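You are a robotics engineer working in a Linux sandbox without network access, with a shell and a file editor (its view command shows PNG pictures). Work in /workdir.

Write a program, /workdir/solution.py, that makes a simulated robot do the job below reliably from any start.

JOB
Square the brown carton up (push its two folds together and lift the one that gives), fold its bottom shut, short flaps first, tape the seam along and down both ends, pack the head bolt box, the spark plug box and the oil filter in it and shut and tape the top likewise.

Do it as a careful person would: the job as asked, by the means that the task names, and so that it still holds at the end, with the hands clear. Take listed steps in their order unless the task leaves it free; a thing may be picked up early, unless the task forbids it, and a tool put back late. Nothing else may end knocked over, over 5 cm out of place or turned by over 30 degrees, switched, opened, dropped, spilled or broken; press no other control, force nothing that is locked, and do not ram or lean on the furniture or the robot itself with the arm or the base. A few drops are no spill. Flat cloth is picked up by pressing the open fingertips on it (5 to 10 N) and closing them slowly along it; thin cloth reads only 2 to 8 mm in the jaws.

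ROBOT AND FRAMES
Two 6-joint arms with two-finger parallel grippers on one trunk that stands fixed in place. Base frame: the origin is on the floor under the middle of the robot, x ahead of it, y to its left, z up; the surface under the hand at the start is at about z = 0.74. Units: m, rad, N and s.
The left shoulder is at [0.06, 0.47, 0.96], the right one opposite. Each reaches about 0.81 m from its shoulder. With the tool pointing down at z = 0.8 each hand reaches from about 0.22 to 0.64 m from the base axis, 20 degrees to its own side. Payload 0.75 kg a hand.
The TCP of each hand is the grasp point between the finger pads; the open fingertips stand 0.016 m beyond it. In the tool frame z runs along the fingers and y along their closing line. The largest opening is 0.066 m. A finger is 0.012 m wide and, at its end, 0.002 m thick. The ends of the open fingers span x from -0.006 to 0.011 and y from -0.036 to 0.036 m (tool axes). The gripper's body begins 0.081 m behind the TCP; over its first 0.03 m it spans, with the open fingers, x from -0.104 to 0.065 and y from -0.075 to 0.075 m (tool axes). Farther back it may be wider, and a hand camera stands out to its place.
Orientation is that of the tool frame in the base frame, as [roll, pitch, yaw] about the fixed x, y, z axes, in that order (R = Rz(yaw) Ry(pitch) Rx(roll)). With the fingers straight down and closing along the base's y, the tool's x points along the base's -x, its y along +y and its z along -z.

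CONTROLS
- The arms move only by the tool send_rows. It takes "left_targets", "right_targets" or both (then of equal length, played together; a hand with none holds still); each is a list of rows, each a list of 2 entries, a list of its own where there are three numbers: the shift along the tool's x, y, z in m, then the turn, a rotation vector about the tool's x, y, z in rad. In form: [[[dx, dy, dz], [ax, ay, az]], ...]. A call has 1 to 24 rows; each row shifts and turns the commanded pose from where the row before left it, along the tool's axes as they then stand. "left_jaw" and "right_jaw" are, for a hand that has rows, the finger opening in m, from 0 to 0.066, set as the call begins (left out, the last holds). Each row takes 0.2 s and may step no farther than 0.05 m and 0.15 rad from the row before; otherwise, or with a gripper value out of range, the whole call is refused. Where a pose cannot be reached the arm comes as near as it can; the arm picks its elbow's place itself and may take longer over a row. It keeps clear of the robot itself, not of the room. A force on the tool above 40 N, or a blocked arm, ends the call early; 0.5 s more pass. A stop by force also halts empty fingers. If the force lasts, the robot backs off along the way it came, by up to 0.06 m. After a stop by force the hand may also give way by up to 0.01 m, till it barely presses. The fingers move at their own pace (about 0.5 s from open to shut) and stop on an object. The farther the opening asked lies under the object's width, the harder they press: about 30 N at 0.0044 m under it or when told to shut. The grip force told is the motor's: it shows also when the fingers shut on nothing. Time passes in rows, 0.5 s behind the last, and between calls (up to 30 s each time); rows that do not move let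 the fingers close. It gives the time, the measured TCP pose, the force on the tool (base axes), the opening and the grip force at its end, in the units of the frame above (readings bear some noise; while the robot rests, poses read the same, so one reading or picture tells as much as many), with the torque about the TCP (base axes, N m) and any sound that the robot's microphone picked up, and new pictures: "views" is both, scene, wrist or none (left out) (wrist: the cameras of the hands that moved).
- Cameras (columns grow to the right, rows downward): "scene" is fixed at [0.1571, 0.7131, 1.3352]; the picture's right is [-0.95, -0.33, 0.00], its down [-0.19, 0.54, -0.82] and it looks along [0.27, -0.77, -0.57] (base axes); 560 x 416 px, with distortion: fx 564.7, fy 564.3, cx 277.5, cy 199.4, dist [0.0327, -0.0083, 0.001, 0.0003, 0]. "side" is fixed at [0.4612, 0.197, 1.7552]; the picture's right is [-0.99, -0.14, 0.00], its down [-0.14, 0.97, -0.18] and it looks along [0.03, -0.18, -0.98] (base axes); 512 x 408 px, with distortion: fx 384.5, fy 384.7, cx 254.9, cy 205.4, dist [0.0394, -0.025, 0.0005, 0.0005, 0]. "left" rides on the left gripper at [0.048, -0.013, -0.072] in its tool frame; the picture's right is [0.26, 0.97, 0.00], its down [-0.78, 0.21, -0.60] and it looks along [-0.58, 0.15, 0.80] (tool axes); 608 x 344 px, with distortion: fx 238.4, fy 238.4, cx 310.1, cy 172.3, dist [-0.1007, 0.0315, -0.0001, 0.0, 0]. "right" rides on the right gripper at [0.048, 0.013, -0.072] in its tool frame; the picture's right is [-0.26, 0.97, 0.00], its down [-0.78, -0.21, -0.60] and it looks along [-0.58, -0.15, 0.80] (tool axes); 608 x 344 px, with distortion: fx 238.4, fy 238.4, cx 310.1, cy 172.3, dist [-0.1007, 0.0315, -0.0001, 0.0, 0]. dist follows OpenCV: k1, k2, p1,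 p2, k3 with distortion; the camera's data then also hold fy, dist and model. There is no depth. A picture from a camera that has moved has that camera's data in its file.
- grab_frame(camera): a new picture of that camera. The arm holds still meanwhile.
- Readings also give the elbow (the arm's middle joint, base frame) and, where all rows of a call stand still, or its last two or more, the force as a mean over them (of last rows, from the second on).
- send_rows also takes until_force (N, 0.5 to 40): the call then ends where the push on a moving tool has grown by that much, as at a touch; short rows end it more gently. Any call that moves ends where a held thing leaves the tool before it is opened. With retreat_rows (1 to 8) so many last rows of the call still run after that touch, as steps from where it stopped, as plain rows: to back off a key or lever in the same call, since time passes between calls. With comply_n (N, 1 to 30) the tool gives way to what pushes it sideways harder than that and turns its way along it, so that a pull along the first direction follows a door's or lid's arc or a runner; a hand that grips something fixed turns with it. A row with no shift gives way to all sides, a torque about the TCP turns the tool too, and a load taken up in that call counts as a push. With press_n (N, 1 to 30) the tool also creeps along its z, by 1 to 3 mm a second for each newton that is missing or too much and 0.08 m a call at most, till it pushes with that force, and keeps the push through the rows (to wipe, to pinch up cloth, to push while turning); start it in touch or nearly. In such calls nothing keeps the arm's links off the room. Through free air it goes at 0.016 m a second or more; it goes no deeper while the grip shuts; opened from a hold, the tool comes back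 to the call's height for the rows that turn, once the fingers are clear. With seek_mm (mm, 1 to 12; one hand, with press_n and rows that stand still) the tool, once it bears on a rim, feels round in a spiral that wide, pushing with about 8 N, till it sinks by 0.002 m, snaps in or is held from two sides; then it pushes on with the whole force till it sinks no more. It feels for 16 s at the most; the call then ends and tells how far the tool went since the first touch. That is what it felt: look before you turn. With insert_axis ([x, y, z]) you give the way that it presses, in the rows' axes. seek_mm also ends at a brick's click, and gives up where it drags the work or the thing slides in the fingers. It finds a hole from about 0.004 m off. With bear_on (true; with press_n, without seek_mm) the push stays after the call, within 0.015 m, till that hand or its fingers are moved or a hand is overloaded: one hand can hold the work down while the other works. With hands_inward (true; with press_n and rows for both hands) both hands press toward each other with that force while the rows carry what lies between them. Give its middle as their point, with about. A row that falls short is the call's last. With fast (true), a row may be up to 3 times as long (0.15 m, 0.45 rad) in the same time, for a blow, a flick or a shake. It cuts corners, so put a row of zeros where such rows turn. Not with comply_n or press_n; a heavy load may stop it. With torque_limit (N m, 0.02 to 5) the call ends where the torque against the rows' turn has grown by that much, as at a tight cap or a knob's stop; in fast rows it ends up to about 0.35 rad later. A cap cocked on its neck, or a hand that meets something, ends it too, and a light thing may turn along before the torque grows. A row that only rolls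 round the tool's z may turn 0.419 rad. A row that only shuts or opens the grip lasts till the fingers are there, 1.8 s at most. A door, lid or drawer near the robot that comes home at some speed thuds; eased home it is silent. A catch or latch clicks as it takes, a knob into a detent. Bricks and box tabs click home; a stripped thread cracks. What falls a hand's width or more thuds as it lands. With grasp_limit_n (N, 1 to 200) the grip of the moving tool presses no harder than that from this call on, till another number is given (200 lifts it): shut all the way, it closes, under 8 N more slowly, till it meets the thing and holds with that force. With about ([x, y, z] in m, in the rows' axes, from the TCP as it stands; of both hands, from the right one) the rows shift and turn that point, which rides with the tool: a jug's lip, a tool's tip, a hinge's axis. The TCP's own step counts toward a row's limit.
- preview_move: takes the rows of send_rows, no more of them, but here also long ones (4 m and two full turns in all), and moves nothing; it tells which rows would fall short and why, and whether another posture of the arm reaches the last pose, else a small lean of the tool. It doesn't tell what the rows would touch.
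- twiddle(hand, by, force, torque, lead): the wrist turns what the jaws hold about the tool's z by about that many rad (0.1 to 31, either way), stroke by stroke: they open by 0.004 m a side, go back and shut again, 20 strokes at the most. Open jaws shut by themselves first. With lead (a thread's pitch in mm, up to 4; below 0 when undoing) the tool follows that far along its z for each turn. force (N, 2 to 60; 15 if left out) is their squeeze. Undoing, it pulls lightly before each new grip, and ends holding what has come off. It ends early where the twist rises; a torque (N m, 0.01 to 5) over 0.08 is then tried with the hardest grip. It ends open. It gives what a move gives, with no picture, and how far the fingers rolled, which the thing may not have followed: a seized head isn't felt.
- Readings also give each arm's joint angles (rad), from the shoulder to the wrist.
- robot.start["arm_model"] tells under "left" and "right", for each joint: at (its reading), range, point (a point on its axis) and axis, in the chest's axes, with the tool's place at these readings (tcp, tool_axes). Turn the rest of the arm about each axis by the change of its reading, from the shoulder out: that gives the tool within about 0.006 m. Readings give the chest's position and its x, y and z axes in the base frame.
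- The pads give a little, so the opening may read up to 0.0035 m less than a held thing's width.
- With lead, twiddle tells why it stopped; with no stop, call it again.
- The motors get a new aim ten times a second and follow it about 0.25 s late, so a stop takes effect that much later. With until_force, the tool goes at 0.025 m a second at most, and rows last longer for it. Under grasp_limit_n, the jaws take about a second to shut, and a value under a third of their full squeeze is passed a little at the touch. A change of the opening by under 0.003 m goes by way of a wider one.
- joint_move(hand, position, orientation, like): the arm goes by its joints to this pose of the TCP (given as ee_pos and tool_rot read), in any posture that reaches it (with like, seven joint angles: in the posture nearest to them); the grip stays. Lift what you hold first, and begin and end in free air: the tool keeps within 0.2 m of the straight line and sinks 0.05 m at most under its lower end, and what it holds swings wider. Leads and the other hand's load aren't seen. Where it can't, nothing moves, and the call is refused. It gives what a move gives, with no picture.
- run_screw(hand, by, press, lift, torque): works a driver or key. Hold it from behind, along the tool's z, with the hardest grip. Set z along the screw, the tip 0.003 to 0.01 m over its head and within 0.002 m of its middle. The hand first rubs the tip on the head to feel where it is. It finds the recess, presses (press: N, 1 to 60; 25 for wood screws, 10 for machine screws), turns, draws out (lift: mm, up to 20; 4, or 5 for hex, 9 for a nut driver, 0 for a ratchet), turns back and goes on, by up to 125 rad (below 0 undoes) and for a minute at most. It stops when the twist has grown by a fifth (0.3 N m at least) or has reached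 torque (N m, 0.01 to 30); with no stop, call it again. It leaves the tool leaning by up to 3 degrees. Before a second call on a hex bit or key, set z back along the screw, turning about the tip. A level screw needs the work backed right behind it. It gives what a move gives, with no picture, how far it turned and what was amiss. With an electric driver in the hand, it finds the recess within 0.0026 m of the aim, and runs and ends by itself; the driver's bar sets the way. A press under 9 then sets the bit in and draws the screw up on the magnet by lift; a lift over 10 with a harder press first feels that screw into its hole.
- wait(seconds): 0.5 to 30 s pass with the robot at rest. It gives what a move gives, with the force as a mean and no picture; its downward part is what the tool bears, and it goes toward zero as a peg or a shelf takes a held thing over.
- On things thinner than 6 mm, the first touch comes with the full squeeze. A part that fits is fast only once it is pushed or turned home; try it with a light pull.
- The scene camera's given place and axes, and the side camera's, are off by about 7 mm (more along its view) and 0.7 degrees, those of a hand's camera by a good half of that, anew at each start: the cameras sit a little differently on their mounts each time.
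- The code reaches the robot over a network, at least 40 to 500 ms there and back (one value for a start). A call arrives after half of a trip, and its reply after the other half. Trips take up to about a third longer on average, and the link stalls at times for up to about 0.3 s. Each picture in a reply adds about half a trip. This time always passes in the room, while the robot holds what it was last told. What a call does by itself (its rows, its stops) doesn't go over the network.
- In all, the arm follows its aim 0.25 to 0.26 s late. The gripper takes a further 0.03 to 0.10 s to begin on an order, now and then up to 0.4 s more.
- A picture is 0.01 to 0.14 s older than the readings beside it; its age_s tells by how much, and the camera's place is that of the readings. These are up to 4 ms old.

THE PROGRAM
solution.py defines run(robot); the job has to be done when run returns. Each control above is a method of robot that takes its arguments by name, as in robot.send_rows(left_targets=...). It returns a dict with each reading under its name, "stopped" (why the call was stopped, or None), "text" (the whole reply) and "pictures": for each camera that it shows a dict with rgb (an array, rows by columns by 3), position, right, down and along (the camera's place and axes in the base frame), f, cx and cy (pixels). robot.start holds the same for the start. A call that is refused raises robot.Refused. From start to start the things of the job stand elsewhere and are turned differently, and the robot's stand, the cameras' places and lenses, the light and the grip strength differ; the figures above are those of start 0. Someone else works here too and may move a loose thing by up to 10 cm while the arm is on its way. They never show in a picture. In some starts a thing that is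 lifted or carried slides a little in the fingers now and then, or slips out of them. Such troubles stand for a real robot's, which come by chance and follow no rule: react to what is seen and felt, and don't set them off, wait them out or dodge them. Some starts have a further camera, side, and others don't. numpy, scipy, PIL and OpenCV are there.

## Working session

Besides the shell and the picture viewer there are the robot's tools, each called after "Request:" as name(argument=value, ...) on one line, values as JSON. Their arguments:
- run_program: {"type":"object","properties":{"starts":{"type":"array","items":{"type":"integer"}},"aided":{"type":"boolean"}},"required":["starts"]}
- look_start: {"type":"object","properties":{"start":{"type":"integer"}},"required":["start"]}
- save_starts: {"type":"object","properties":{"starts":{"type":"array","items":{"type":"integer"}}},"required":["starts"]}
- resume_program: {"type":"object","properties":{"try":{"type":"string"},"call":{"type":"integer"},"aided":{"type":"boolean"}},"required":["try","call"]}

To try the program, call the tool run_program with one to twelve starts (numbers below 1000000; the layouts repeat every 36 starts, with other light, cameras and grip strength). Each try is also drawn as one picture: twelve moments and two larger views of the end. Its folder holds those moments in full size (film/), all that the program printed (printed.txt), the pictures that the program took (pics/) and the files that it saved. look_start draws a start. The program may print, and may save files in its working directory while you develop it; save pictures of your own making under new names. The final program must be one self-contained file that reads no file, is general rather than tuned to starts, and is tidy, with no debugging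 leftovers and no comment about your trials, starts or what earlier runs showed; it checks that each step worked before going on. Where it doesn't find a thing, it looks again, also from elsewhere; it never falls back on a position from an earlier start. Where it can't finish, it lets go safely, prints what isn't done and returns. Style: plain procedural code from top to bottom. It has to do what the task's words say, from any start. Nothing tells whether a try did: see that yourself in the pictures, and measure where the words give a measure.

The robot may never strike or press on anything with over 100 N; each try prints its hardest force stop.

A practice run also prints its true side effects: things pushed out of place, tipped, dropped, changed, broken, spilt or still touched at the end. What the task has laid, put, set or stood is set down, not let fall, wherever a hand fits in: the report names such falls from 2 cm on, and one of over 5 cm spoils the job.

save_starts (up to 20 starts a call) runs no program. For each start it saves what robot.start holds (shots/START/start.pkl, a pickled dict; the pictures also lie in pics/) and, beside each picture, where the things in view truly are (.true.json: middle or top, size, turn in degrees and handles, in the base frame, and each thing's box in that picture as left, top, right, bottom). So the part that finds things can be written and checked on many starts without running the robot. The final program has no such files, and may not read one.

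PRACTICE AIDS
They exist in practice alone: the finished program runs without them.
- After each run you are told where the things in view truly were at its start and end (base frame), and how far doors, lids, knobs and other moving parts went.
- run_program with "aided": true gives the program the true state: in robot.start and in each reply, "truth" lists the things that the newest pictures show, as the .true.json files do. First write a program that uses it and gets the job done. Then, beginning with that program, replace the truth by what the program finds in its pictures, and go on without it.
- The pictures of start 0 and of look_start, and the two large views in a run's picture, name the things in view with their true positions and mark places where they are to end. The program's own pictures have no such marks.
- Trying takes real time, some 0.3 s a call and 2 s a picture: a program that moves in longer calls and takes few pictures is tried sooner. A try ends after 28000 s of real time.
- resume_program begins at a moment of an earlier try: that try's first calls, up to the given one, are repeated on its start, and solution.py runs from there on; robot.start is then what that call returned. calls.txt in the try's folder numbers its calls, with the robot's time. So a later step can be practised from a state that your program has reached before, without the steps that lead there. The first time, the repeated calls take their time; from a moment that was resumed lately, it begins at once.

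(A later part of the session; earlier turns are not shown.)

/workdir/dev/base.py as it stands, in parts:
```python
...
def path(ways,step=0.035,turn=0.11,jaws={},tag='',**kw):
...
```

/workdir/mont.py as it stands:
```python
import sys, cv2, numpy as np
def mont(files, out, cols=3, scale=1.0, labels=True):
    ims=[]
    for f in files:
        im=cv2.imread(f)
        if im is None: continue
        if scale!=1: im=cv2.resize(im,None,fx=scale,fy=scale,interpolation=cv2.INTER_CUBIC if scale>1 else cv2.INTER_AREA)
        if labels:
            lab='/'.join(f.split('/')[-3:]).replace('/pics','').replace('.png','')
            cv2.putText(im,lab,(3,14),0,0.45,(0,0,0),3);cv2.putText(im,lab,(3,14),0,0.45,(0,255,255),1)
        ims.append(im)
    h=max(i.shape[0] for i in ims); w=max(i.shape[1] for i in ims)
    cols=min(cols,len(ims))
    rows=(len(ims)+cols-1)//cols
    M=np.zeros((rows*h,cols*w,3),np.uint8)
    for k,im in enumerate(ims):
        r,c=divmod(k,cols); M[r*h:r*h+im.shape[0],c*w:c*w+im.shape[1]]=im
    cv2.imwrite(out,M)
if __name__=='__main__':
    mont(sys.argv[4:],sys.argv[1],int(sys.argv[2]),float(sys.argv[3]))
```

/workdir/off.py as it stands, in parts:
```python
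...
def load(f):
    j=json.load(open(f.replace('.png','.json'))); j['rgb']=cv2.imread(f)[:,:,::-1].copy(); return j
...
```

```bash
cd /workdir && ls && cat mk.py show.sh && cat dev/base.py
```

```text
an1.py
an2.py
an3.py
an4.py
cal.pkl
dev
mk.py
mont.py
off.py
pics
runs
shots
show.sh
solution.py
start0
v
#!/usr/bin/env python3
# mk.py files... [@run:mark]
import sys,base64,pickle,glob
out='';res='RESUME=None\n'
for a in sys.argv[1:]:
    if a.startswith('@'):
        run,m=a[1:].split(':'); d=sorted(glob.glob(f'/workdir/runs/{run}*'))[-1]; b=open(f'{d}/mark_{m}.pkl','rb').read()
        res='RESUME=%r\n'%base64.b64encode(b).decode(); print('resume',d.split('/')[-1],pickle.loads(b)['n'])
    else: out+=open(f'/workdir/dev/{a}.py').read()
open('/workdir/solution.py','w').write(res+out); compile(res+out,'s','exec')
#!/bin/bash
# show.sh cols scale [grep pattern] [skip]
R=${RUN:-$(ls -d /workdir/runs/* | tail -1)}
cut -c1-${W:-170} $R/log.txt | sed 's/(the readings are from.*//' | tail -n ${N:-70}
grep -A12 Traceback $R/printed.txt
python3 /workdir/mont.py /workdir/v/a.png ${1:-4} ${2:-0.7} $(ls $R/pics/*.png | grep -v '/000_' | grep -E "${3:-.}" | tail -n ${4:-16})
import numpy as np, cv2, time
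from scipy.spatial.transform import Rotation as Rot
from scipy.optimize import least_squares
from scipy.ndimage import map_coordinates
EX,EY,EZ=np.eye(3)
TABLE=0.74
def A(*v): return np.array(v,float)
rad=np.radians
def rpy(v): return Rot.from_euler('xyz', v).as_matrix()
def rv(v): return Rot.from_rotvec(v).as_matrix()
def logm(R): return Rot.from_matrix(R).as_rotvec()
def unit(v):
    v=np.asarray(v,float); return v/np.linalg.norm(v)
def frame(z, x):
    z=unit(z); x=np.asarray(x,float); x=unit(x-z*(x@z)); return np.column_stack([x,np.cross(z,x),z])
def Rz(a): c,s=np.cos(a),np.sin(a); return np.array([[c,-s,0],[s,c,0],[0,0,1.]])
def Ry(a): c,s=np.cos(a),np.sin(a); return np.array([[c,0,s],[0,1,0],[-s,0,c]])
def Rx(a): c,s=np.cos(a),np.sin(a); return np.array([[1.,0,0],[0,c,-s],[0,s,c]])
def tool(az,el,spin=0): return Rz(rad(az))@Ry(rad(90+el))@Rz(rad(spin))
def tip(p,R): return (np.array(p)-0.016*R[:,2],R)
SHOULDER={'left':A(0.06,0.47,0.9605),'right':A(0.06,-0.47,0.9605)}
UP,FORE,HAND,BEND=0.30594,0.30,0.20,0.1974
LO=A(-3.054,-1.815,0.035,-3.054,-1.8326,-3.054); HI=A(3.054,1.2217,3.1067,3.054,2.199,3.054)
def fk(h,q):
    s=1 if h=='right' else -1
    B=Rz(s*q[0]); e=SHOULDER[h]+B@Ry(q[1]+BEND)[:,2]*UP
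    F=B@Ry(q[1]+q[2]); w=e+F[:,2]*FORE
    R=F@Rz(s*q[3])@Ry(q[4])@Rz(s*q[5])
    return w+R[:,2]*HAND,R,e,w
def ik(h,p,R,near=None):
    s=1 if h=='right' else -1
    d=np.asarray(p)-R[:,2]*HAND-SHOULDER[h]; L=np.linalg.norm(d)
    az=np.arctan2(d[1],d[0]); r=np.hypot(d[0],d[1])
    c=(L*L-UP*UP-FORE*FORE)/(2*UP*FORE)
    if abs(c)>1: return None
    el=np.arccos(c); a=np.arctan2(r,d[2])-np.arctan2(FORE*np.sin(el),UP+FORE*np.cos(el))
    M=(Rz(az)@Ry(a+el)).T@R
    q5=np.arccos(np.clip(M[2,2],-1,1)); q4=np.arctan2(M[1,2],M[0,2]); q6=np.arctan2(M[2,1],-M[2,0])
    q=A(s*az,a-BEND,el+BEND,s*q4,q5,s*q6)
    if near is None: return q
    f=q+A(0,0,0,np.pi,-2*q5,np.pi)
    for v in (q,f): v[[3,5]]-=2*np.pi*np.round((v-near)[[3,5]]/(2*np.pi))
    return min((q,f),key=lambda v:np.abs(v-near).sum())
S={'log':open('log.txt','w') if __name__!='__main__' else None}
def log(*a):
    print(*a,file=S['log'],flush=True)
OFF={'left':np.zeros(6),'right':np.zeros(6)}
def qread(h,r=None):
    r=r or S['r']; q=A(*r[h+'_joint angles'])[[0,1,3,4,5,6]]
    q2=ik(h,A(*r[h+'_ee_pos']),rpy(r[h+'_tool_rot']),q)
    return q if q2 is None or np.abs(q2-q).max()>0.03 else q2
def pose(h,r=None): return fk(h,qread(h,r)+OFF[h])[:2]
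def play(q): return A(0.0035,0.0135+0.012*abs(np.sin(q[1]+BEND)),0.008,0.003,0.004,0.003)
def reset(h,cmd=None):
    q=qread(h); r=S['r']
    S[h]=dict(cmd=cmd or (A(*r[h+'_ee_pos']),rpy(r[h+'_tool_rot'])),q=q,s=np.zeros(6),aim=pose(h),bias=np.zeros(6))
def init(robot):
    S['robot']=robot; S['r']=robot.start
    for h in ('left','right'): reset(h)
def jump(h,p,R,near=None):
    q=ik(h,p,R,near)-OFF[h]; pc,Rc=fk(h,q)[:2]
    S['r']=S['robot'].joint_move(hand=h,position=pc.tolist(),orientation=Rot.from_matrix(Rc).as_euler('xyz').tolist(),like=np.insert(q,2,0).tolist())
    reset(h,(pc,Rc)); S[h]['s']=np.clip((q-S[h]['q'])/play(q),-1,1)
    log('jump',h,S['r']['clock'],np.round((pose(h)[0]-p)*1000))
def between(a,b,t): return a[0]+(b[0]-a[0])*t,a[1]@rv(logm(a[1].T@b[1])*t)
def path(ways,step=0.035,turn=0.11,jaws={},tag='',**kw):
    robot=S['robot']; P={h:[S[h]['aim']] for h in ways}
    for k in range(len(next(iter(ways.values())))):
        n=1
        for h in ways:
            p,R=ways[h][k]; p0,R0=P[h][-1]
            n=max(n,int(np.ceil(np.linalg.norm(p-p0)/step-1e-6)),int(np.ceil(np.linalg.norm(logm(R0.T@R))/turn-1e-6)))
        for h in ways:
            a=P[h][-1]; P[h]+=[between(a,ways[h][k],(i+1)/n) for i in range(n)]
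    rows={h:[] for h in ways}; st={h:dict(S[h]) for h in ways}
    for i in range(1,len(next(iter(P.values())))):
        new={}; n=1
        for h in ways:
            t=st[h]; q=ik(h,*P[h][i],t['q']+OFF[h])
            if q is None: log('UNREACHABLE',h,np.round(P[h][i][0],3)); raise RuntimeError('reach')
            q=q-OFF[h]; t['s']=np.clip(t['s']+(q-t['q'])/0.001,-1,1); t['q']=q; t['aim']=P[h][i]
            new[h]=fk(h,q+play(q)*t['s']+t['bias'])[:2]; c=t['cmd']
            n=max(n,int(np.linalg.norm(new[h][0]-c[0])/0.0495)+1,int(np.linalg.norm(logm(c[1].T@new[h][1]))/0.149)+1)
        for h in ways:
            c=st[h]['cmd']; R=c[1]; w=logm(R.T@new[h][1])/n
            for k in range(n): rows[h].append([(R.T@(new[h][0]-c[0])/n).tolist(),w.tolist()]); R=R@rv(w)
            st[h]['cmd']=new[h]
    n=len(next(iter(rows.values()))); bad=False
    for i in range(0,n,24):
        a={h+'_targets':rows[h][i:i+24] for h in rows}
        for h in jaws: a[h+'_jaw']=jaws[h]
        k2=dict(kw)
        if i+24<n: k2.pop('views',None)
        r=robot.send_rows(**a,**k2); S['r']=r
        extra=[l for l in r['text'].split('\n') if not l.startswith(('left_','right_','clock','chest','right joints','left joints','stops so'))]
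        if extra: log('TEXT',extra)
        if r['stopped'] or 'out of reach' in r['text']: bad=True; break
    for h in ways:
        S[h]=st[h]; p,R=S[h]['aim']; m=pose(h)
        log(tag,h[0],'t',r['clock'],'at',np.round(m[0],3),'err',np.round((m[0]-p)*1000).astype(int),'rot',np.round(np.degrees(logm(m[1]@R.T)),1),'F',np.round(r[h+'_ft_force']).astype(int),'gap',r[h+'_finger_gap'])
        if bad: reset(h)
    return r
def go(goals,**kw): return path({h:[g] for h,g in goals.items()},**kw)
def aim(h,d=0): return (S[h]['aim'][0]+d,S[h]['aim'][1])
def settle(*hands,**kw):
    for h in hands:
        t=S[h]; e=t['q']-qread(h); big=np.abs(e)>0.0015
        t['bias']=t['bias']+np.where(big,e,0); t['s']=np.where(big,np.sign(e),t['s'])
    return go({h:aim(h) for h in hands},**kw)
TR={}
def truth(r=None):
    r=r or S['r']
    for t in r.get('truth') or []: TR[t['name']]=t
    return TR
def snap(cam='side',tag=''):
    r=S['robot'].grab_frame(camera=cam); T={t['name']:t for t in r.get('truth') or []}; TR.update(T)
    c=T.get('brown carton',{})
    log('##',tag,c.get('centre'),c.get('yaw'),c.get('tilt'),' '.join('%s=%d'%(''.join(w[0] for w in n[13:].replace(' flap','').replace('bottom','B').replace('top','T').split()),t['now']) for n,t in sorted(T.items()) if 'now' in t))
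    for n,t in T.items():
        if 'tape' in n and S.get('gunlog'): log('   ',{k:v for k,v in t.items() if k not in ('box','size')})
    return r
def learn(*hands):
    for h in hands: S[h]['bias']=S[h]['bias']+S[h]['q']-qread(h)
def fly(goals,**kw):
    r=go(goals,**kw); learn(*goals); return r
def touch(h,d,force=5,**kw):
    r=go({h:aim(h,d)},step=0.004,until_force=force,tag='touch',**kw)
    return r['stopped']
def lag(h,d): return (S[h]['aim'][0]-pose(h)[0])@d
def feel(dirs,most,step=0.004,limit=0.0035):
    """advance the hands in small steps until each lags; returns hand -> contact position"""
    hit={}; base={h:lag(h,d) for h,d in dirs.items()}
    for k in range(int(most/step+0.5)):
        live={h:d for h,d in dirs.items() if h not in hit}
        if not live: break
        go({h:aim(h,d*step) for h,d in live.items()},tag='feel')
        for h,d in live.items():
            if lag(h,d)-base[h]>limit: hit[h]=pose(h)[0]
    return hit
import pickle,base64
class Counter:
    def __init__(s,r,n): s._r=r; s.n=n
    def __getattr__(s,k):
        v=getattr(s._r,k)
        if k in ('start','Refused'): return v
        def f(*a,**kw):
            s.n+=1; return v(*a,**kw)
        return f
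K={}
def mark(name):
    st=dict(left=S['left'],right=S['right'],OFF=OFF,K=K,TR=TR,n=S['robot'].n,name=name,r={k:v for k,v in S['r'].items() if k not in ('pictures','truth')})
    pickle.dump(st,open(f'mark_{name}.pkl','wb')); log('MARK',name,S['robot'].n)
def begin(robot):
    st=pickle.loads(base64.b64decode(RESUME)) if RESUME else None
    init(Counter(robot,st['n'] if st else 0))
    if not st: return None
    S['left'],S['right'],S['r']=st['left'],st['right'],st['r']; OFF.update(st['OFF']); K.update(st['K']); TR.update(st['TR'])
    return st['name']
def stages(robot,fs):
    at=begin(robot); names=[f.__name__ for f in fs]
    for f in fs[names.index(at)+1 if at else 0:]:
        f(); mark(f.__name__)
```

```bash
cd /workdir && cat dev/vis0.py && cat dev/e2.py && cat dev/e5.py
```

```text
from scipy.optimize import least_squares
from scipy.ndimage import map_coordinates
def camof(pic):
    return dict(p=np.array(pic['position'],float),R=Rot.from_matrix(np.column_stack([pic['right'],pic['down'],pic['along']])).as_matrix(),f=pic['f'],fy=pic.get('fy',pic['f']),cx=pic['cx'],cy=pic['cy'],dist=np.array(pic.get('dist',[0,0,0,0,0]),float))
def proj(c,P):
    X=(np.atleast_2d(P)-c['p'])@c['R']; z=np.maximum(X[:,2],1e-3)
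    x,y=X[:,0]/z,X[:,1]/z; r2=np.minimum(x*x+y*y,4.0); k1,k2,p1,p2,k3=c['dist']
    g=1+k1*r2+k2*r2*r2+k3*r2**3
    xd=x*g+2*p1*x*y+p2*(r2+2*x*x); yd=y*g+p1*(r2+2*y*y)+2*p2*x*y
    return np.column_stack([c['f']*xd+c['cx'],c['fy']*yd+c['cy']])
def rays(c,uv):
    uv=np.atleast_2d(uv).astype(float); xd=(uv[:,0]-c['cx'])/c['f']; yd=(uv[:,1]-c['cy'])/c['fy']; x,y=xd.copy(),yd.copy(); k1,k2,p1,p2,k3=c['dist']
    for i in range(12):
        r2=x*x+y*y; g=1+k1*r2+k2*r2*r2+k3*r2**3
        x=(xd-2*p1*x*y-p2*(r2+2*x*x))/g; y=(yd-p1*(r2+2*y*y)-2*p2*x*y)/g
    return np.column_stack([x,y,np.ones_like(x)])@c['R'].T
def onplane(c,uv,z):
    d=rays(c,uv); return c['p']+d*((z-c['p'][2])/d[:,2])[:,None]
def ortho(pic,c,z,x0,x1,y0,y1,res):
    xs=np.arange(x1,x0,-res); ys=np.arange(y1,y0,-res)
    X,Y=np.meshgrid(xs,ys,indexing='ij'); uv=proj(c,np.column_stack([X.ravel(),Y.ravel(),np.full(X.size,z)])).astype(np.float32)
    return cv2.remap(pic['rgb'],uv[:,0].reshape(X.shape),uv[:,1].reshape(X.shape),cv2.INTER_CUBIC)
def carton():
    o,yaw=K['o'],K['yaw']; u=Rz(rad(yaw))[:,0]; v=Rz(rad(yaw))[:,1]
    return u,v,(lambda a,b,z: o+a*u+b*v+z*EZ)
def opened():
    OFF['right']=A(-16.8,12.5,-15.9,30.7,38.3,37.5)/1000; OFF['left']=A(-12.4,-10.6,8.8,10.6,8.9,82.9)/1000
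    for h in OFF: reset(h)
    T=truth(); c=T['brown carton']; yaw=K['yaw']=c['yaw']; K['o']=A(*c['centre'][:2],TABLE); u,v,P=carton()
    RL=tool(yaw+15,45); RR=tool(yaw+180-10,55)
    fly({'left':tip(P(-0.13,0,0.12),RL),'right':tip(P(0.275,0,0.14),RR)},jaws={'left':0,'right':0})
    fly({'left':tip(P(-0.13,0,0.05),RL),'right':tip(P(0.275,0,0.05),RR)})
    fly({'left':tip(P(-0.13,0,0.02),RL),'right':tip(P(0.275,0,0.02),RR)},step=0.015)
    hit=feel({'left':-EZ,'right':-EZ},0.03)
    go({h:aim(h,(hit[h][2]+0.002-aim(h)[0][2])*EZ) for h in hit})
    go({'left':aim('left',0.017*u),'right':aim('right',-0.010*u)},step=0.004)
    feel({'right':-u},0.03,limit=0.005)
    pl=aim('left')[0]; pr=aim('right')[0]; K['pr']=pr
    W={'left':[],'right':[]}
    for b in rad(np.arange(5,91,5)):
        d=0.15*(1-np.cos(b)); e=0.008*min(1,b/0.3)*np.cos(b)
        W['left'].append((pl+u*(d*0.8+e),RL)); W['right'].append((pr-u*d*0.2+EZ*(0.15*np.sin(b)-0.004-0.008*np.sin(b)),RR))
    for i in range(0,18,6): path({h:W[h][i:i+6] for h in W},step=0.015); snap('scene')
def overbent():
    u,v,P=carton(); p,R=aim('right'); log(p,aim('left')[0])
    go({'left':aim('left',-0.03*u)},step=0.02); snap('side')
    go({'left':aim('left',-0.08*u-0.04*v+0.12*EZ)})
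    for k in range(1,5):
        go({'right':(p-u*0.02*k-EZ*0.013*k,R)},step=0.005); snap('side',k)
    go({'right':(p+u*0.02-EZ*0.02,R)},step=0.01); snap('side','back')
    go({'right':aim('right',0.06*u+0.06*EZ)},step=0.02); snap('scene','released')
    S['robot'].wait(seconds=5); snap('side','5s')
def run(robot): stages(robot,[opened,overbent])
def off24():
    OFF['right']=A(-16.8,12.5,-15.9,30.7,38.3,37.5)/1000; OFF['left']=A(-12.4,-10.6,8.8,10.6,8.9,82.9)/1000
    for h in OFF: reset(h)
def carton():
    o,yaw=K['o'],K['yaw']; u=Rz(rad(yaw))[:,0]; v=Rz(rad(yaw))[:,1]
    return u,v,(lambda a,b,z: o+a*u+b*v+z*EZ)
def finger(p,R,s): return (np.array(p)-0.016*R[:,2]-s*0.033*R[:,1],R)
def tipof(ps,s): return ps[0]+0.016*ps[1][:,2]+s*0.033*ps[1][:,1]
def placed():
    off24()
    T=truth(); c=T['brown carton']; yaw=K['yaw']=c['yaw']; K['o']=A(*c['centre'][:2],TABLE); u,v,P=carton()
    RL=tool(yaw+15,45); RR=tool(yaw+180,70,90)
    fly({'left':tip(P(-0.13,0,0.12),RL),'right':finger(P(0.272,0,0.14),RR,-1)},jaws={'left':0,'right':0.066})
    fly({'left':tip(P(-0.13,0,0.05),RL),'right':finger(P(0.272,0,0.05),RR,-1)})
    fly({'left':tip(P(-0.13,0,0.02),RL),'right':finger(P(0.272,0,0.015),RR,-1)},step=0.015)
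    hit=feel({'left':-EZ,'right':-EZ},0.03)
    go({h:aim(h,(hit[h][2]+0.002-aim(h)[0][2])*EZ) for h in hit}); log('tips',tipof(pose('right'),-1),tipof(pose('left'),0))
    go({'left':aim('left',0.017*u),'right':aim('right',-0.008*u)},step=0.004)
    feel({'right':-u},0.03,limit=0.005); snap('right'); log('tips',tipof(pose('right'),-1),tipof(pose('left'),0))
def opened():
    u,v,P=carton()
    go({'right':aim('right',0.018*EZ-0.002*u),'left':aim('left')},step=0.005)
    for k in range(9):
        go({'right':aim('right',-0.004*u),'left':aim('left')},step=0.004); snap('right')
        if TR['brown carton back wall']['now']<175: break
def overbent():
    u,v,P=carton(); p=tipof(aim('right'),-1); R=tool(K['yaw']+180,78,90)
    p[2]=TABLE+0.15-0.004-0.066*np.cos(rad(78))
    go({'right':finger(p,R,-1)},step=0.005,turn=0.04); snap('side','pressed'); snap('right')
    go({'left':aim('left',-0.03*u)},step=0.02)
    go({'left':aim('left',-0.12*u-0.04*v+0.15*EZ)})
    q=tipof(aim('right'),1); last=90
    arc=lambda a: finger(q+0.15*(u*np.cos(rad(a))+EZ*(np.sin(rad(a))-1)),tool(K['yaw']+180,min(88,78+(a-90)/3),90),1)
    for a in (110,130,145):
        path({'right':[arc(b) for b in np.arange(last+5,a+1,5)]},step=0.015); snap('side',a); last=a
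    path({'right':[arc(b) for b in np.arange(140,104,-5)]},step=0.015); snap('side',105)
    go({'right':aim('right',0.03*u+0.04*EZ)},step=0.01); snap('scene','released')
    S['robot'].wait(seconds=5); snap('side','5s')
def run(robot): stages(robot,[placed,opened])
```

```bash
cd /workdir && cat dev/e4.py && ls runs && cat runs/011*/log.txt | cut -c1-170 | tail -60 && python3 -c "
import json
d=json.load(open('shots/24/pics/000_scene.true.json')) if __import__('os').path.exists('shots/24/pics/000_scene.true.json') else None
print(d)
"; ls shots/24 shots/24/*
```

```text
def off24():
    OFF['right']=A(-16.8,12.5,-15.9,30.7,38.3,37.5)/1000; OFF['left']=A(-12.4,-10.6,8.8,10.6,8.9,82.9)/1000
    for h in OFF: reset(h)
def gun(cam='scene',tag=''):
    r=snap(cam,tag); g=TR['red tape gun']; p,R=pose('right'); c=A(*g['centre']); h=A(*g['handles'][0])
    log('   gun',g['centre'],g['yaw'],g['tilt'],g['foot_top_z'],'in tool: c',np.round(R.T@(c-p)*1000),'h',np.round(R.T@(h-p)*1000),'lw',TR['brown carton left wall']['centre'],[n for n in TR if 'carton' not in n and n not in S['names']])
    return r
def gripped():
    off24(); S['names']=list(truth())
    g=truth()['red tape gun']; Gr=Rz(rad(g['yaw'])); Gp=A(*g['centre'])
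    R=tool(g['yaw'],90); p=Gp+Gr@A(-0.10,-0.017,0.010)
    fly({'right':(p+0.12*EZ,R)})
    fly({'right':(p+0.05*EZ,R)})
    fly({'right':(p,R)},step=0.015)
    go({'right':aim('right')},jaws={'right':0}); S['r']=S['robot'].wait(seconds=1); gun('right')
    path({'right':[(p+Gr@A(0.12*(1-np.cos(a)),0,0.26*np.sin(a)),R) for a in rad(np.arange(10,91,10))]},step=0.025); gun('right')
    fly({'right':(aim('right')[0]+A(-0.05,0.05,0.03),tool(0,105))}); gun('right')
    fly({'right':(aim('right')[0],tool(0,90))}); gun('right')
def inhand():
    g=TR['red tape gun']; p,R=pose('right'); h=R.T@(A(*g['handles'][0])-p); c=R.T@(A(*g['centre'])-p)
    d=np.arctan2(-(c-h)[0],(c-h)[2]); X=Ry(-d)@np.column_stack([EZ,EY,-EX]); K['X']=X; K['roller']=h+X@A(0.2355,-0.033,0); log('inhand',np.degrees(d))
def gunpose(c,lean,t=-EY):
    l=rad(lean); x=-EZ*np.cos(l)-t*np.sin(l); y=-t*np.cos(l)+EZ*np.sin(l); R=np.column_stack([x,y,np.cross(x,y)])@K['X'].T
    return c-R@K['roller'],R
def above(): pass
def look(h,cam,target,up):
    """tool pose that puts the hand camera at cam with target a little above the picture's middle"""
    s=1 if h=='right' else -1
    C=np.column_stack([unit(A(-0.26*s,0.97,0)),unit(A(-0.78,-0.21*s,-0.60)),unit(A(-0.58,-0.15*s,0.80))]); C=Rot.from_matrix(C).as_matrix()
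    z=unit(target-cam); x=unit(np.cross(-np.asarray(up,float),z)); R=np.column_stack([x,np.cross(z,x),z])@Rx(-0.33)@C.T
    return cam-R@A(0.048,0.013*s,-0.072),R
def laid():
    S['names']=list(TR); inhand(); t=-EX
    fly({'right':gunpose(A(0.48,-0.2,0.80),15,t),'left':(A(0.36,0.17,0.88),tool(-75,55))}); gun('left'); inhand()
    for y,x0,x1,z in ((-0.2,0.53,0.33,0.748),(-0.02,0.50,0.33,0.745),(-0.03,0.35,0.48,0.745),(-0.36,0.50,0.40,0.738)):
        fly({'right':gunpose(A(x0,y,0.79),15,t)})
        go({'right':gunpose(A(x0,y,z),15,t)},step=0.005); gun('left')
        go({'right':gunpose(A(x1,y,z),15,t)},step=0.01); gun('left')
        go({'right':aim('right',0.05*EZ)},step=0.01); gun('side')
def run(robot): stages(robot,[gripped,above,laid])
003_start3
004_start0
005_start24
006_start5
006_start9
007_start0
007_start24
008_start24
009_start24
010_start24
011_start24
012_start24
013_start24
014_start24
015_start24
016_start24
017_start24
018_start24
019_start24
020_start24
021_start24
022_start24
 l t 3.6 at [0.414 0.107 0.869] err [-2  2 -3] rot [ 0.5 -0.  -0. ] F [-8  5  1] gap 0.0
 r t 3.6 at [ 0.415 -0.318  0.89 ] err [-1  2 -3] rot [ 0.7  0.4 -0.1] F [-10   0   0] gap 0.0
 l t 4.9 at [0.415 0.104 0.799] err [ 0 -1 -2] rot [ 0.4  0.4 -0.2] F [-7  6  4] gap 0.0
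 r t 4.9 at [ 0.416 -0.32   0.806] err [0 0 3] rot [0.3 0.1 0. ] F [3 1 3] gap 0.0
 l t 6.0 at [0.415 0.103 0.772] err [ 0 -1  0] rot [-0.1 -0.2 -0.2] F [-6  5  4] gap 0.0
 r t 6.0 at [ 0.416 -0.32   0.772] err [-1  0 -1] rot [ 0.1  0.2 -0.2] F [-7 -2  5] gap 0.0
feel l t 6.8 at [0.417 0.105 0.767] err [2 0 0] rot [-0.3 -0.1  0.2] F [-6  4  6] gap 0.0
feel r t 6.8 at [ 0.417 -0.32   0.769] err [1 0 0] rot [-0.   0.2  0.2] F [-7 -2  5] gap 0.0
feel l t 7.7 at [0.417 0.106 0.763] err [2 1 0] rot [-0.2 -0.1  0.4] F [-6  5  6] gap 0.0
feel r t 7.7 at [ 0.417 -0.32   0.764] err [ 1  0 -1] rot [-0.1  0.   0.1] F [-7 -2  5] gap 0.0
feel l t 8.5 at [0.417 0.106 0.761] err [2 1 2] rot [-0.4 -0.3  0.5] F [-8  6  8] gap 0.0
feel r t 8.5 at [ 0.417 -0.32   0.76 ] err [ 1  0 -1] rot [ 0.  -0.   0.2] F [-7 -2  5] gap 0.0
feel l t 9.4 at [0.418 0.105 0.761] err [3 0 6] rot [-0.7 -0.6  0.3] F [-10  11  14] gap 0.0
feel r t 9.4 at [ 0.417 -0.32   0.756] err [ 1  1 -1] rot [0.  0.1 0.3] F [-8 -2  6] gap 0.0
feel r t 10.2 at [ 0.418 -0.319  0.756] err [2 1 3] rot [ 0.1 -0.5  0.5] F [-9 -5 15] gap 0.0
 l t 11.1 at [0.417 0.106 0.766] err [2 1 3] rot [-0.4 -0.4  0.2] F [ 7 -6 -7] gap 0.0
 r t 11.1 at [ 0.417 -0.319  0.761] err [1 1 3] rot [ 0.1 -0.4  0.5] F [ 8  2 -7] gap 0.0
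 l t 12.8 at [0.417 0.09  0.762] err [ 2  2 -1] rot [-0.1 -0.4  0.5] F [-6  6  6] gap 0.0
 r t 12.8 at [ 0.416 -0.308  0.757] err [ 0  3 -1] rot [ 0.2 -0.1  0.4] F [-8 -2  4] gap 0.0
feel r t 13.6 at [ 0.416 -0.305  0.756] err [ 0  1 -2] rot [ 0.1 -0.1  0.5] F [-7 -3  4] gap 0.0
feel r t 14.4 at [ 0.418 -0.305  0.757] err [ 1 -2 -2] rot [-0.1 -0.1  0.2] F [-8 -6  6] gap 0.0
feel r t 15.3 at [ 0.419 -0.303  0.757] err [ 3 -5 -2] rot [-0.3 -0.2 -0.2] F [-7 -8  6] gap 0.0
 l t 17.1 at [0.43  0.082 0.762] err [15 17 -1] rot [ 0.6 -0.3  2.6] F [-8 24 11] gap 0.0
 r t 17.1 at [ 0.423 -0.304  0.827] err [  7 -10   2] rot [-0.8 -1.5 -0.7] F [  2 -13  -3] gap 0.0
##  None None None bB=0 bT=0 bw=177 fB=0 fT=0 lB=0 lT=0 lw=2
 l t 19.2 at [0.426 0.036 0.763] err [11 12 -1] rot [ 0.2 -0.1  1.7] F [-6 16  8] gap 0.0
 r t 19.2 at [ 0.421 -0.289  0.883] err [ 5 -6  6] rot [-0.2 -1.4 -0.1] F [-2 -6 -2] gap 0.0
##  [0.425, -0.091, 0.742] -91.0 0 bB=0 bT=0 bw=120 fB=0 fT=0 lB=0 lT=0 lw=59 rB=0
 l t 21.3 at [ 0.422 -0.025  0.762] err [ 6  7 -1] rot [0.2 0.1 0.8] F [-6 11  9] gap 0.0
 r t 21.3 at [ 0.421 -0.271  0.906] err [ 4 -3 10] rot [ 0.2 -2.1  0.1] F [-3 -4  2] gap 0.0
##  [0.421, -0.155, 0.742] -90.0 0 bB=0 bT=0 bw=87 fB=0 fT=0 lB=0 lT=0 lw=92 rB=0
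MARK opened 19
 l t 22.6 at [0.418 0.001 0.764] err [3 3 1] rot [ 0.2 -0.   0.3] F [ 7 -8 -8] gap 0.0
##  [0.421, -0.154, 0.742] -90.0 0 bB=0 bT=0 bw=88 fB=0 fT=0 lB=0 lT=0 lw=92 rB=0
 l t 24.6 at [0.336 0.06  0.914] err [1 2 1] rot [-0.2 -0.2  0.2] F [ 7 -7 -4] gap 0.0
 r t 26.1 at [ 0.418 -0.217  0.89 ] err [2 0 3] rot [-0.1 -0.6  0.1] F [-7 -6  2] gap 0.0
## 110 None None None bB=0 bT=0 bw=79 fB=0 fT=0 lB=0 lT=0 lw=101 rB=0
 r t 27.8 at [ 0.418 -0.172  0.861] err [ 2 -1  0] rot [-0.3 -0.5  0.1] F [-8 -4  3] gap 0.0
## 130 None None None bB=0 bT=0 bw=127 fB=0 fT=0 lB=0 lT=0 lw=52 rB=0
 r t 29.3 at [ 0.417 -0.146  0.833] err [ 1 -1  0] rot [-0.3 -0.8  0.3] F [-7 -6  3] gap 0.0
## 145 None None None bB=0 bT=0 bw=135 fB=0 fT=0 lB=0 lT=0 lw=44 rB=0
 r t 31.5 at [ 0.417 -0.217  0.89 ] err [1 0 3] rot [ 0.1 -0.8  0.2] F [10  5 -4] gap 0.0
## 110 None None None bB=0 bT=0 bw=135 fB=0 fT=0 lB=0 lT=0 lw=44 rB=0
 r t 33.2 at [ 0.418 -0.259  0.948] err [ 1 -2  1] rot [ 0.1 -0.8  0. ] F [-1  1 -5] gap 0.0
## released None None None bB=0 bT=0 bw=135 fB=0 fT=0 lB=0 lT=0 lw=44 rB=0
## 5s None None None bB=0 bT=0 bw=135 fB=0 fT=0 lB=0 lT=0 lw=44 rB=0 rT=0 rw=44
MARK overbent 34
{'time_s': 0.0, 'things': [{'name': 'brown carton', 'centre': [0.418, -0.036, 0.742], 'size': [0.22, 0.101, 0.004], 'yaw': -90.0, 'tilt': 0, 'foot_top_z': [0.74, 0.743], 'box': [221, 225, 267, 244]}, {'name': 'head bolt box', 'centre': [0.532, 0.33, 0.763], 'size': [0.138, 0.04, 0.03], 'yaw': -78.0, 'tilt': 0, 'foot_top_z': [0.748, 0.778], 'box': [96, 283, 150, 364]}, {'name': 'brown carton inside', 'top': [0.373, -0.036, 0.818], 'size': [0.208, 0.138], 'yaw': -90.0}, {'name': 'spark plug box', 'centre': [0.454, 0.313, 0.761], 'size': [0.09, 0.048, 0.026], 'yaw': -78.0, 'tilt': 0, 'foot_top_z': [0.748, 0.774], 'box':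 [144, 301, 189, 359]}, {'name': 'oil filter', 'centre': [0.376, 0.297, 0.775], 'size': [0.056, 0.056, 0.054], 'yaw': -78.0, 'tilt': 0, 'foot_top_z': [0.748, 0.802], 'box': [193, 318, 203, 351]}, {'name': 'order board', 'centre': [0.449, 0.312, 0.749], 'size': [0.16, 0.27, 0.018], 'yaw': -78.0, 'tilt': 0, 'foot_top_z': [0.74, 0.758], 'box': [84, 281, 223, 391]}, {'name': 'brown carton left bottom flap', 'centre': [0.333, -0.001, 0.748], 'handles': [[0.303, -0.025, 0.749]], 'moves': 'turns', 'axis': [0.0, -1.0, 0.03], 'pivot': [0.371, -0.001, 0.748], 'now': 0.0, 'shut_open': [90.0, 0.0], 'box': [265, 186, 324, 254]}, {'name': 'brown carton front bottom flap', 'centre': [0.329, -0.036, 0.742], 'handles': [[0.299, 0.0, 0.742]], 'moves': 'turns', 'axis': [0.0, 1.0, 0.0], 'pivot': [0.367, -0.036, 0.742], 'now': 0.0, 'shut_open': [90.0, 0.0], 'box': [267, 176, 337, 256]}, {'name': 'brown carton left wall', 'centre': [0.418, -0.001, 0.748], 'moves': 'turns', 'axis': [-1.0, 0.0, 0.0], 'pivot': [0.418, -0.076, 0.749], 'now': 2.0, 'shut_open': [90.0, 0.0], 'box': [223, 172, 293, 242]}, {'name': 'brown carton back bottom flap', 'centre': [0.329, -0.186, 0.751], 'handles': [[0.299, -0.221, 0.751]], 'moves': 'turns', 'axis': [0.0, -1.0, 0.0], 'pivot': [0.367, -0.186, 0.751], 'now': 0.0, 'shut_open': [90.0, 0.0], 'box': [295, 118, 358, 196]}, {'name': 'brown carton back wall', 'centre': [0.418, -0.186, 0.751], 'moves': 'turns', 'axis': [-1.0, 0.0, 0.0], 'pivot': [0.418, -0.296, 0.749], 'now': 178.0, 'shut_open': [90.0, 0.0], 'box': [252, 106, 329, 186]}, {'name': 'brown carton left top flap', 'centre': [0.503, -0.001, 0.748], 'handles': [[0.533, -0.001, 0.748]], 'moves': 'turns', 'axis': [0.0, 1.0, -0.03], 'pivot': [0.465, -0.001, 0.748], 'now': 0.0, 'shut_open': [90.0, 0.0], 'box': [191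, 162, 252, 225]}, {'name': 'brown carton front top flap', 'centre': [0.507, -0.036, 0.742], 'handles': [[0.537, -0.036, 0.742]], 'moves': 'turns', 'axis': [0.0, -1.0, 0.0], 'pivot': [0.469, -0.036, 0.742], 'now': 0.0, 'shut_open': [90.0, 0.0], 'box': [190, 161, 252, 225]}, {'name': 'brown carton back top flap', 'centre': [0.507, -0.186, 0.751], 'handles': [[0.537, -0.186, 0.751]], 'moves': 'turns', 'axis': [0.0, 1.0, 0.0], 'pivot': [0.469, -0.186, 0.751], 'now': 0.0, 'shut_open': [90.0, 0.0], 'box': [222, 97, 283, 170]}, {'name': 'red tape gun', 'centre': [0.448, -0.42, 0.769], 'size': [0.307, 0.125, 0.058], 'yaw': 0.0, 'tilt': 0, 'foot_top_z': [0.74, 0.798], 'handles': [[0.354, -0.438, 0.769]], 'box': [268, 47, 378, 91]}]}
shots/24/start.pkl

shots/24:
pics
start.pkl

shots/24/pics:
000_left.json
000_left.png
000_left.true.json
000_right.json
000_right.png
000_right.true.json
000_scene.json
000_scene.png
000_scene.true.json
000_side.json
000_side.png
000_side.true.json
```

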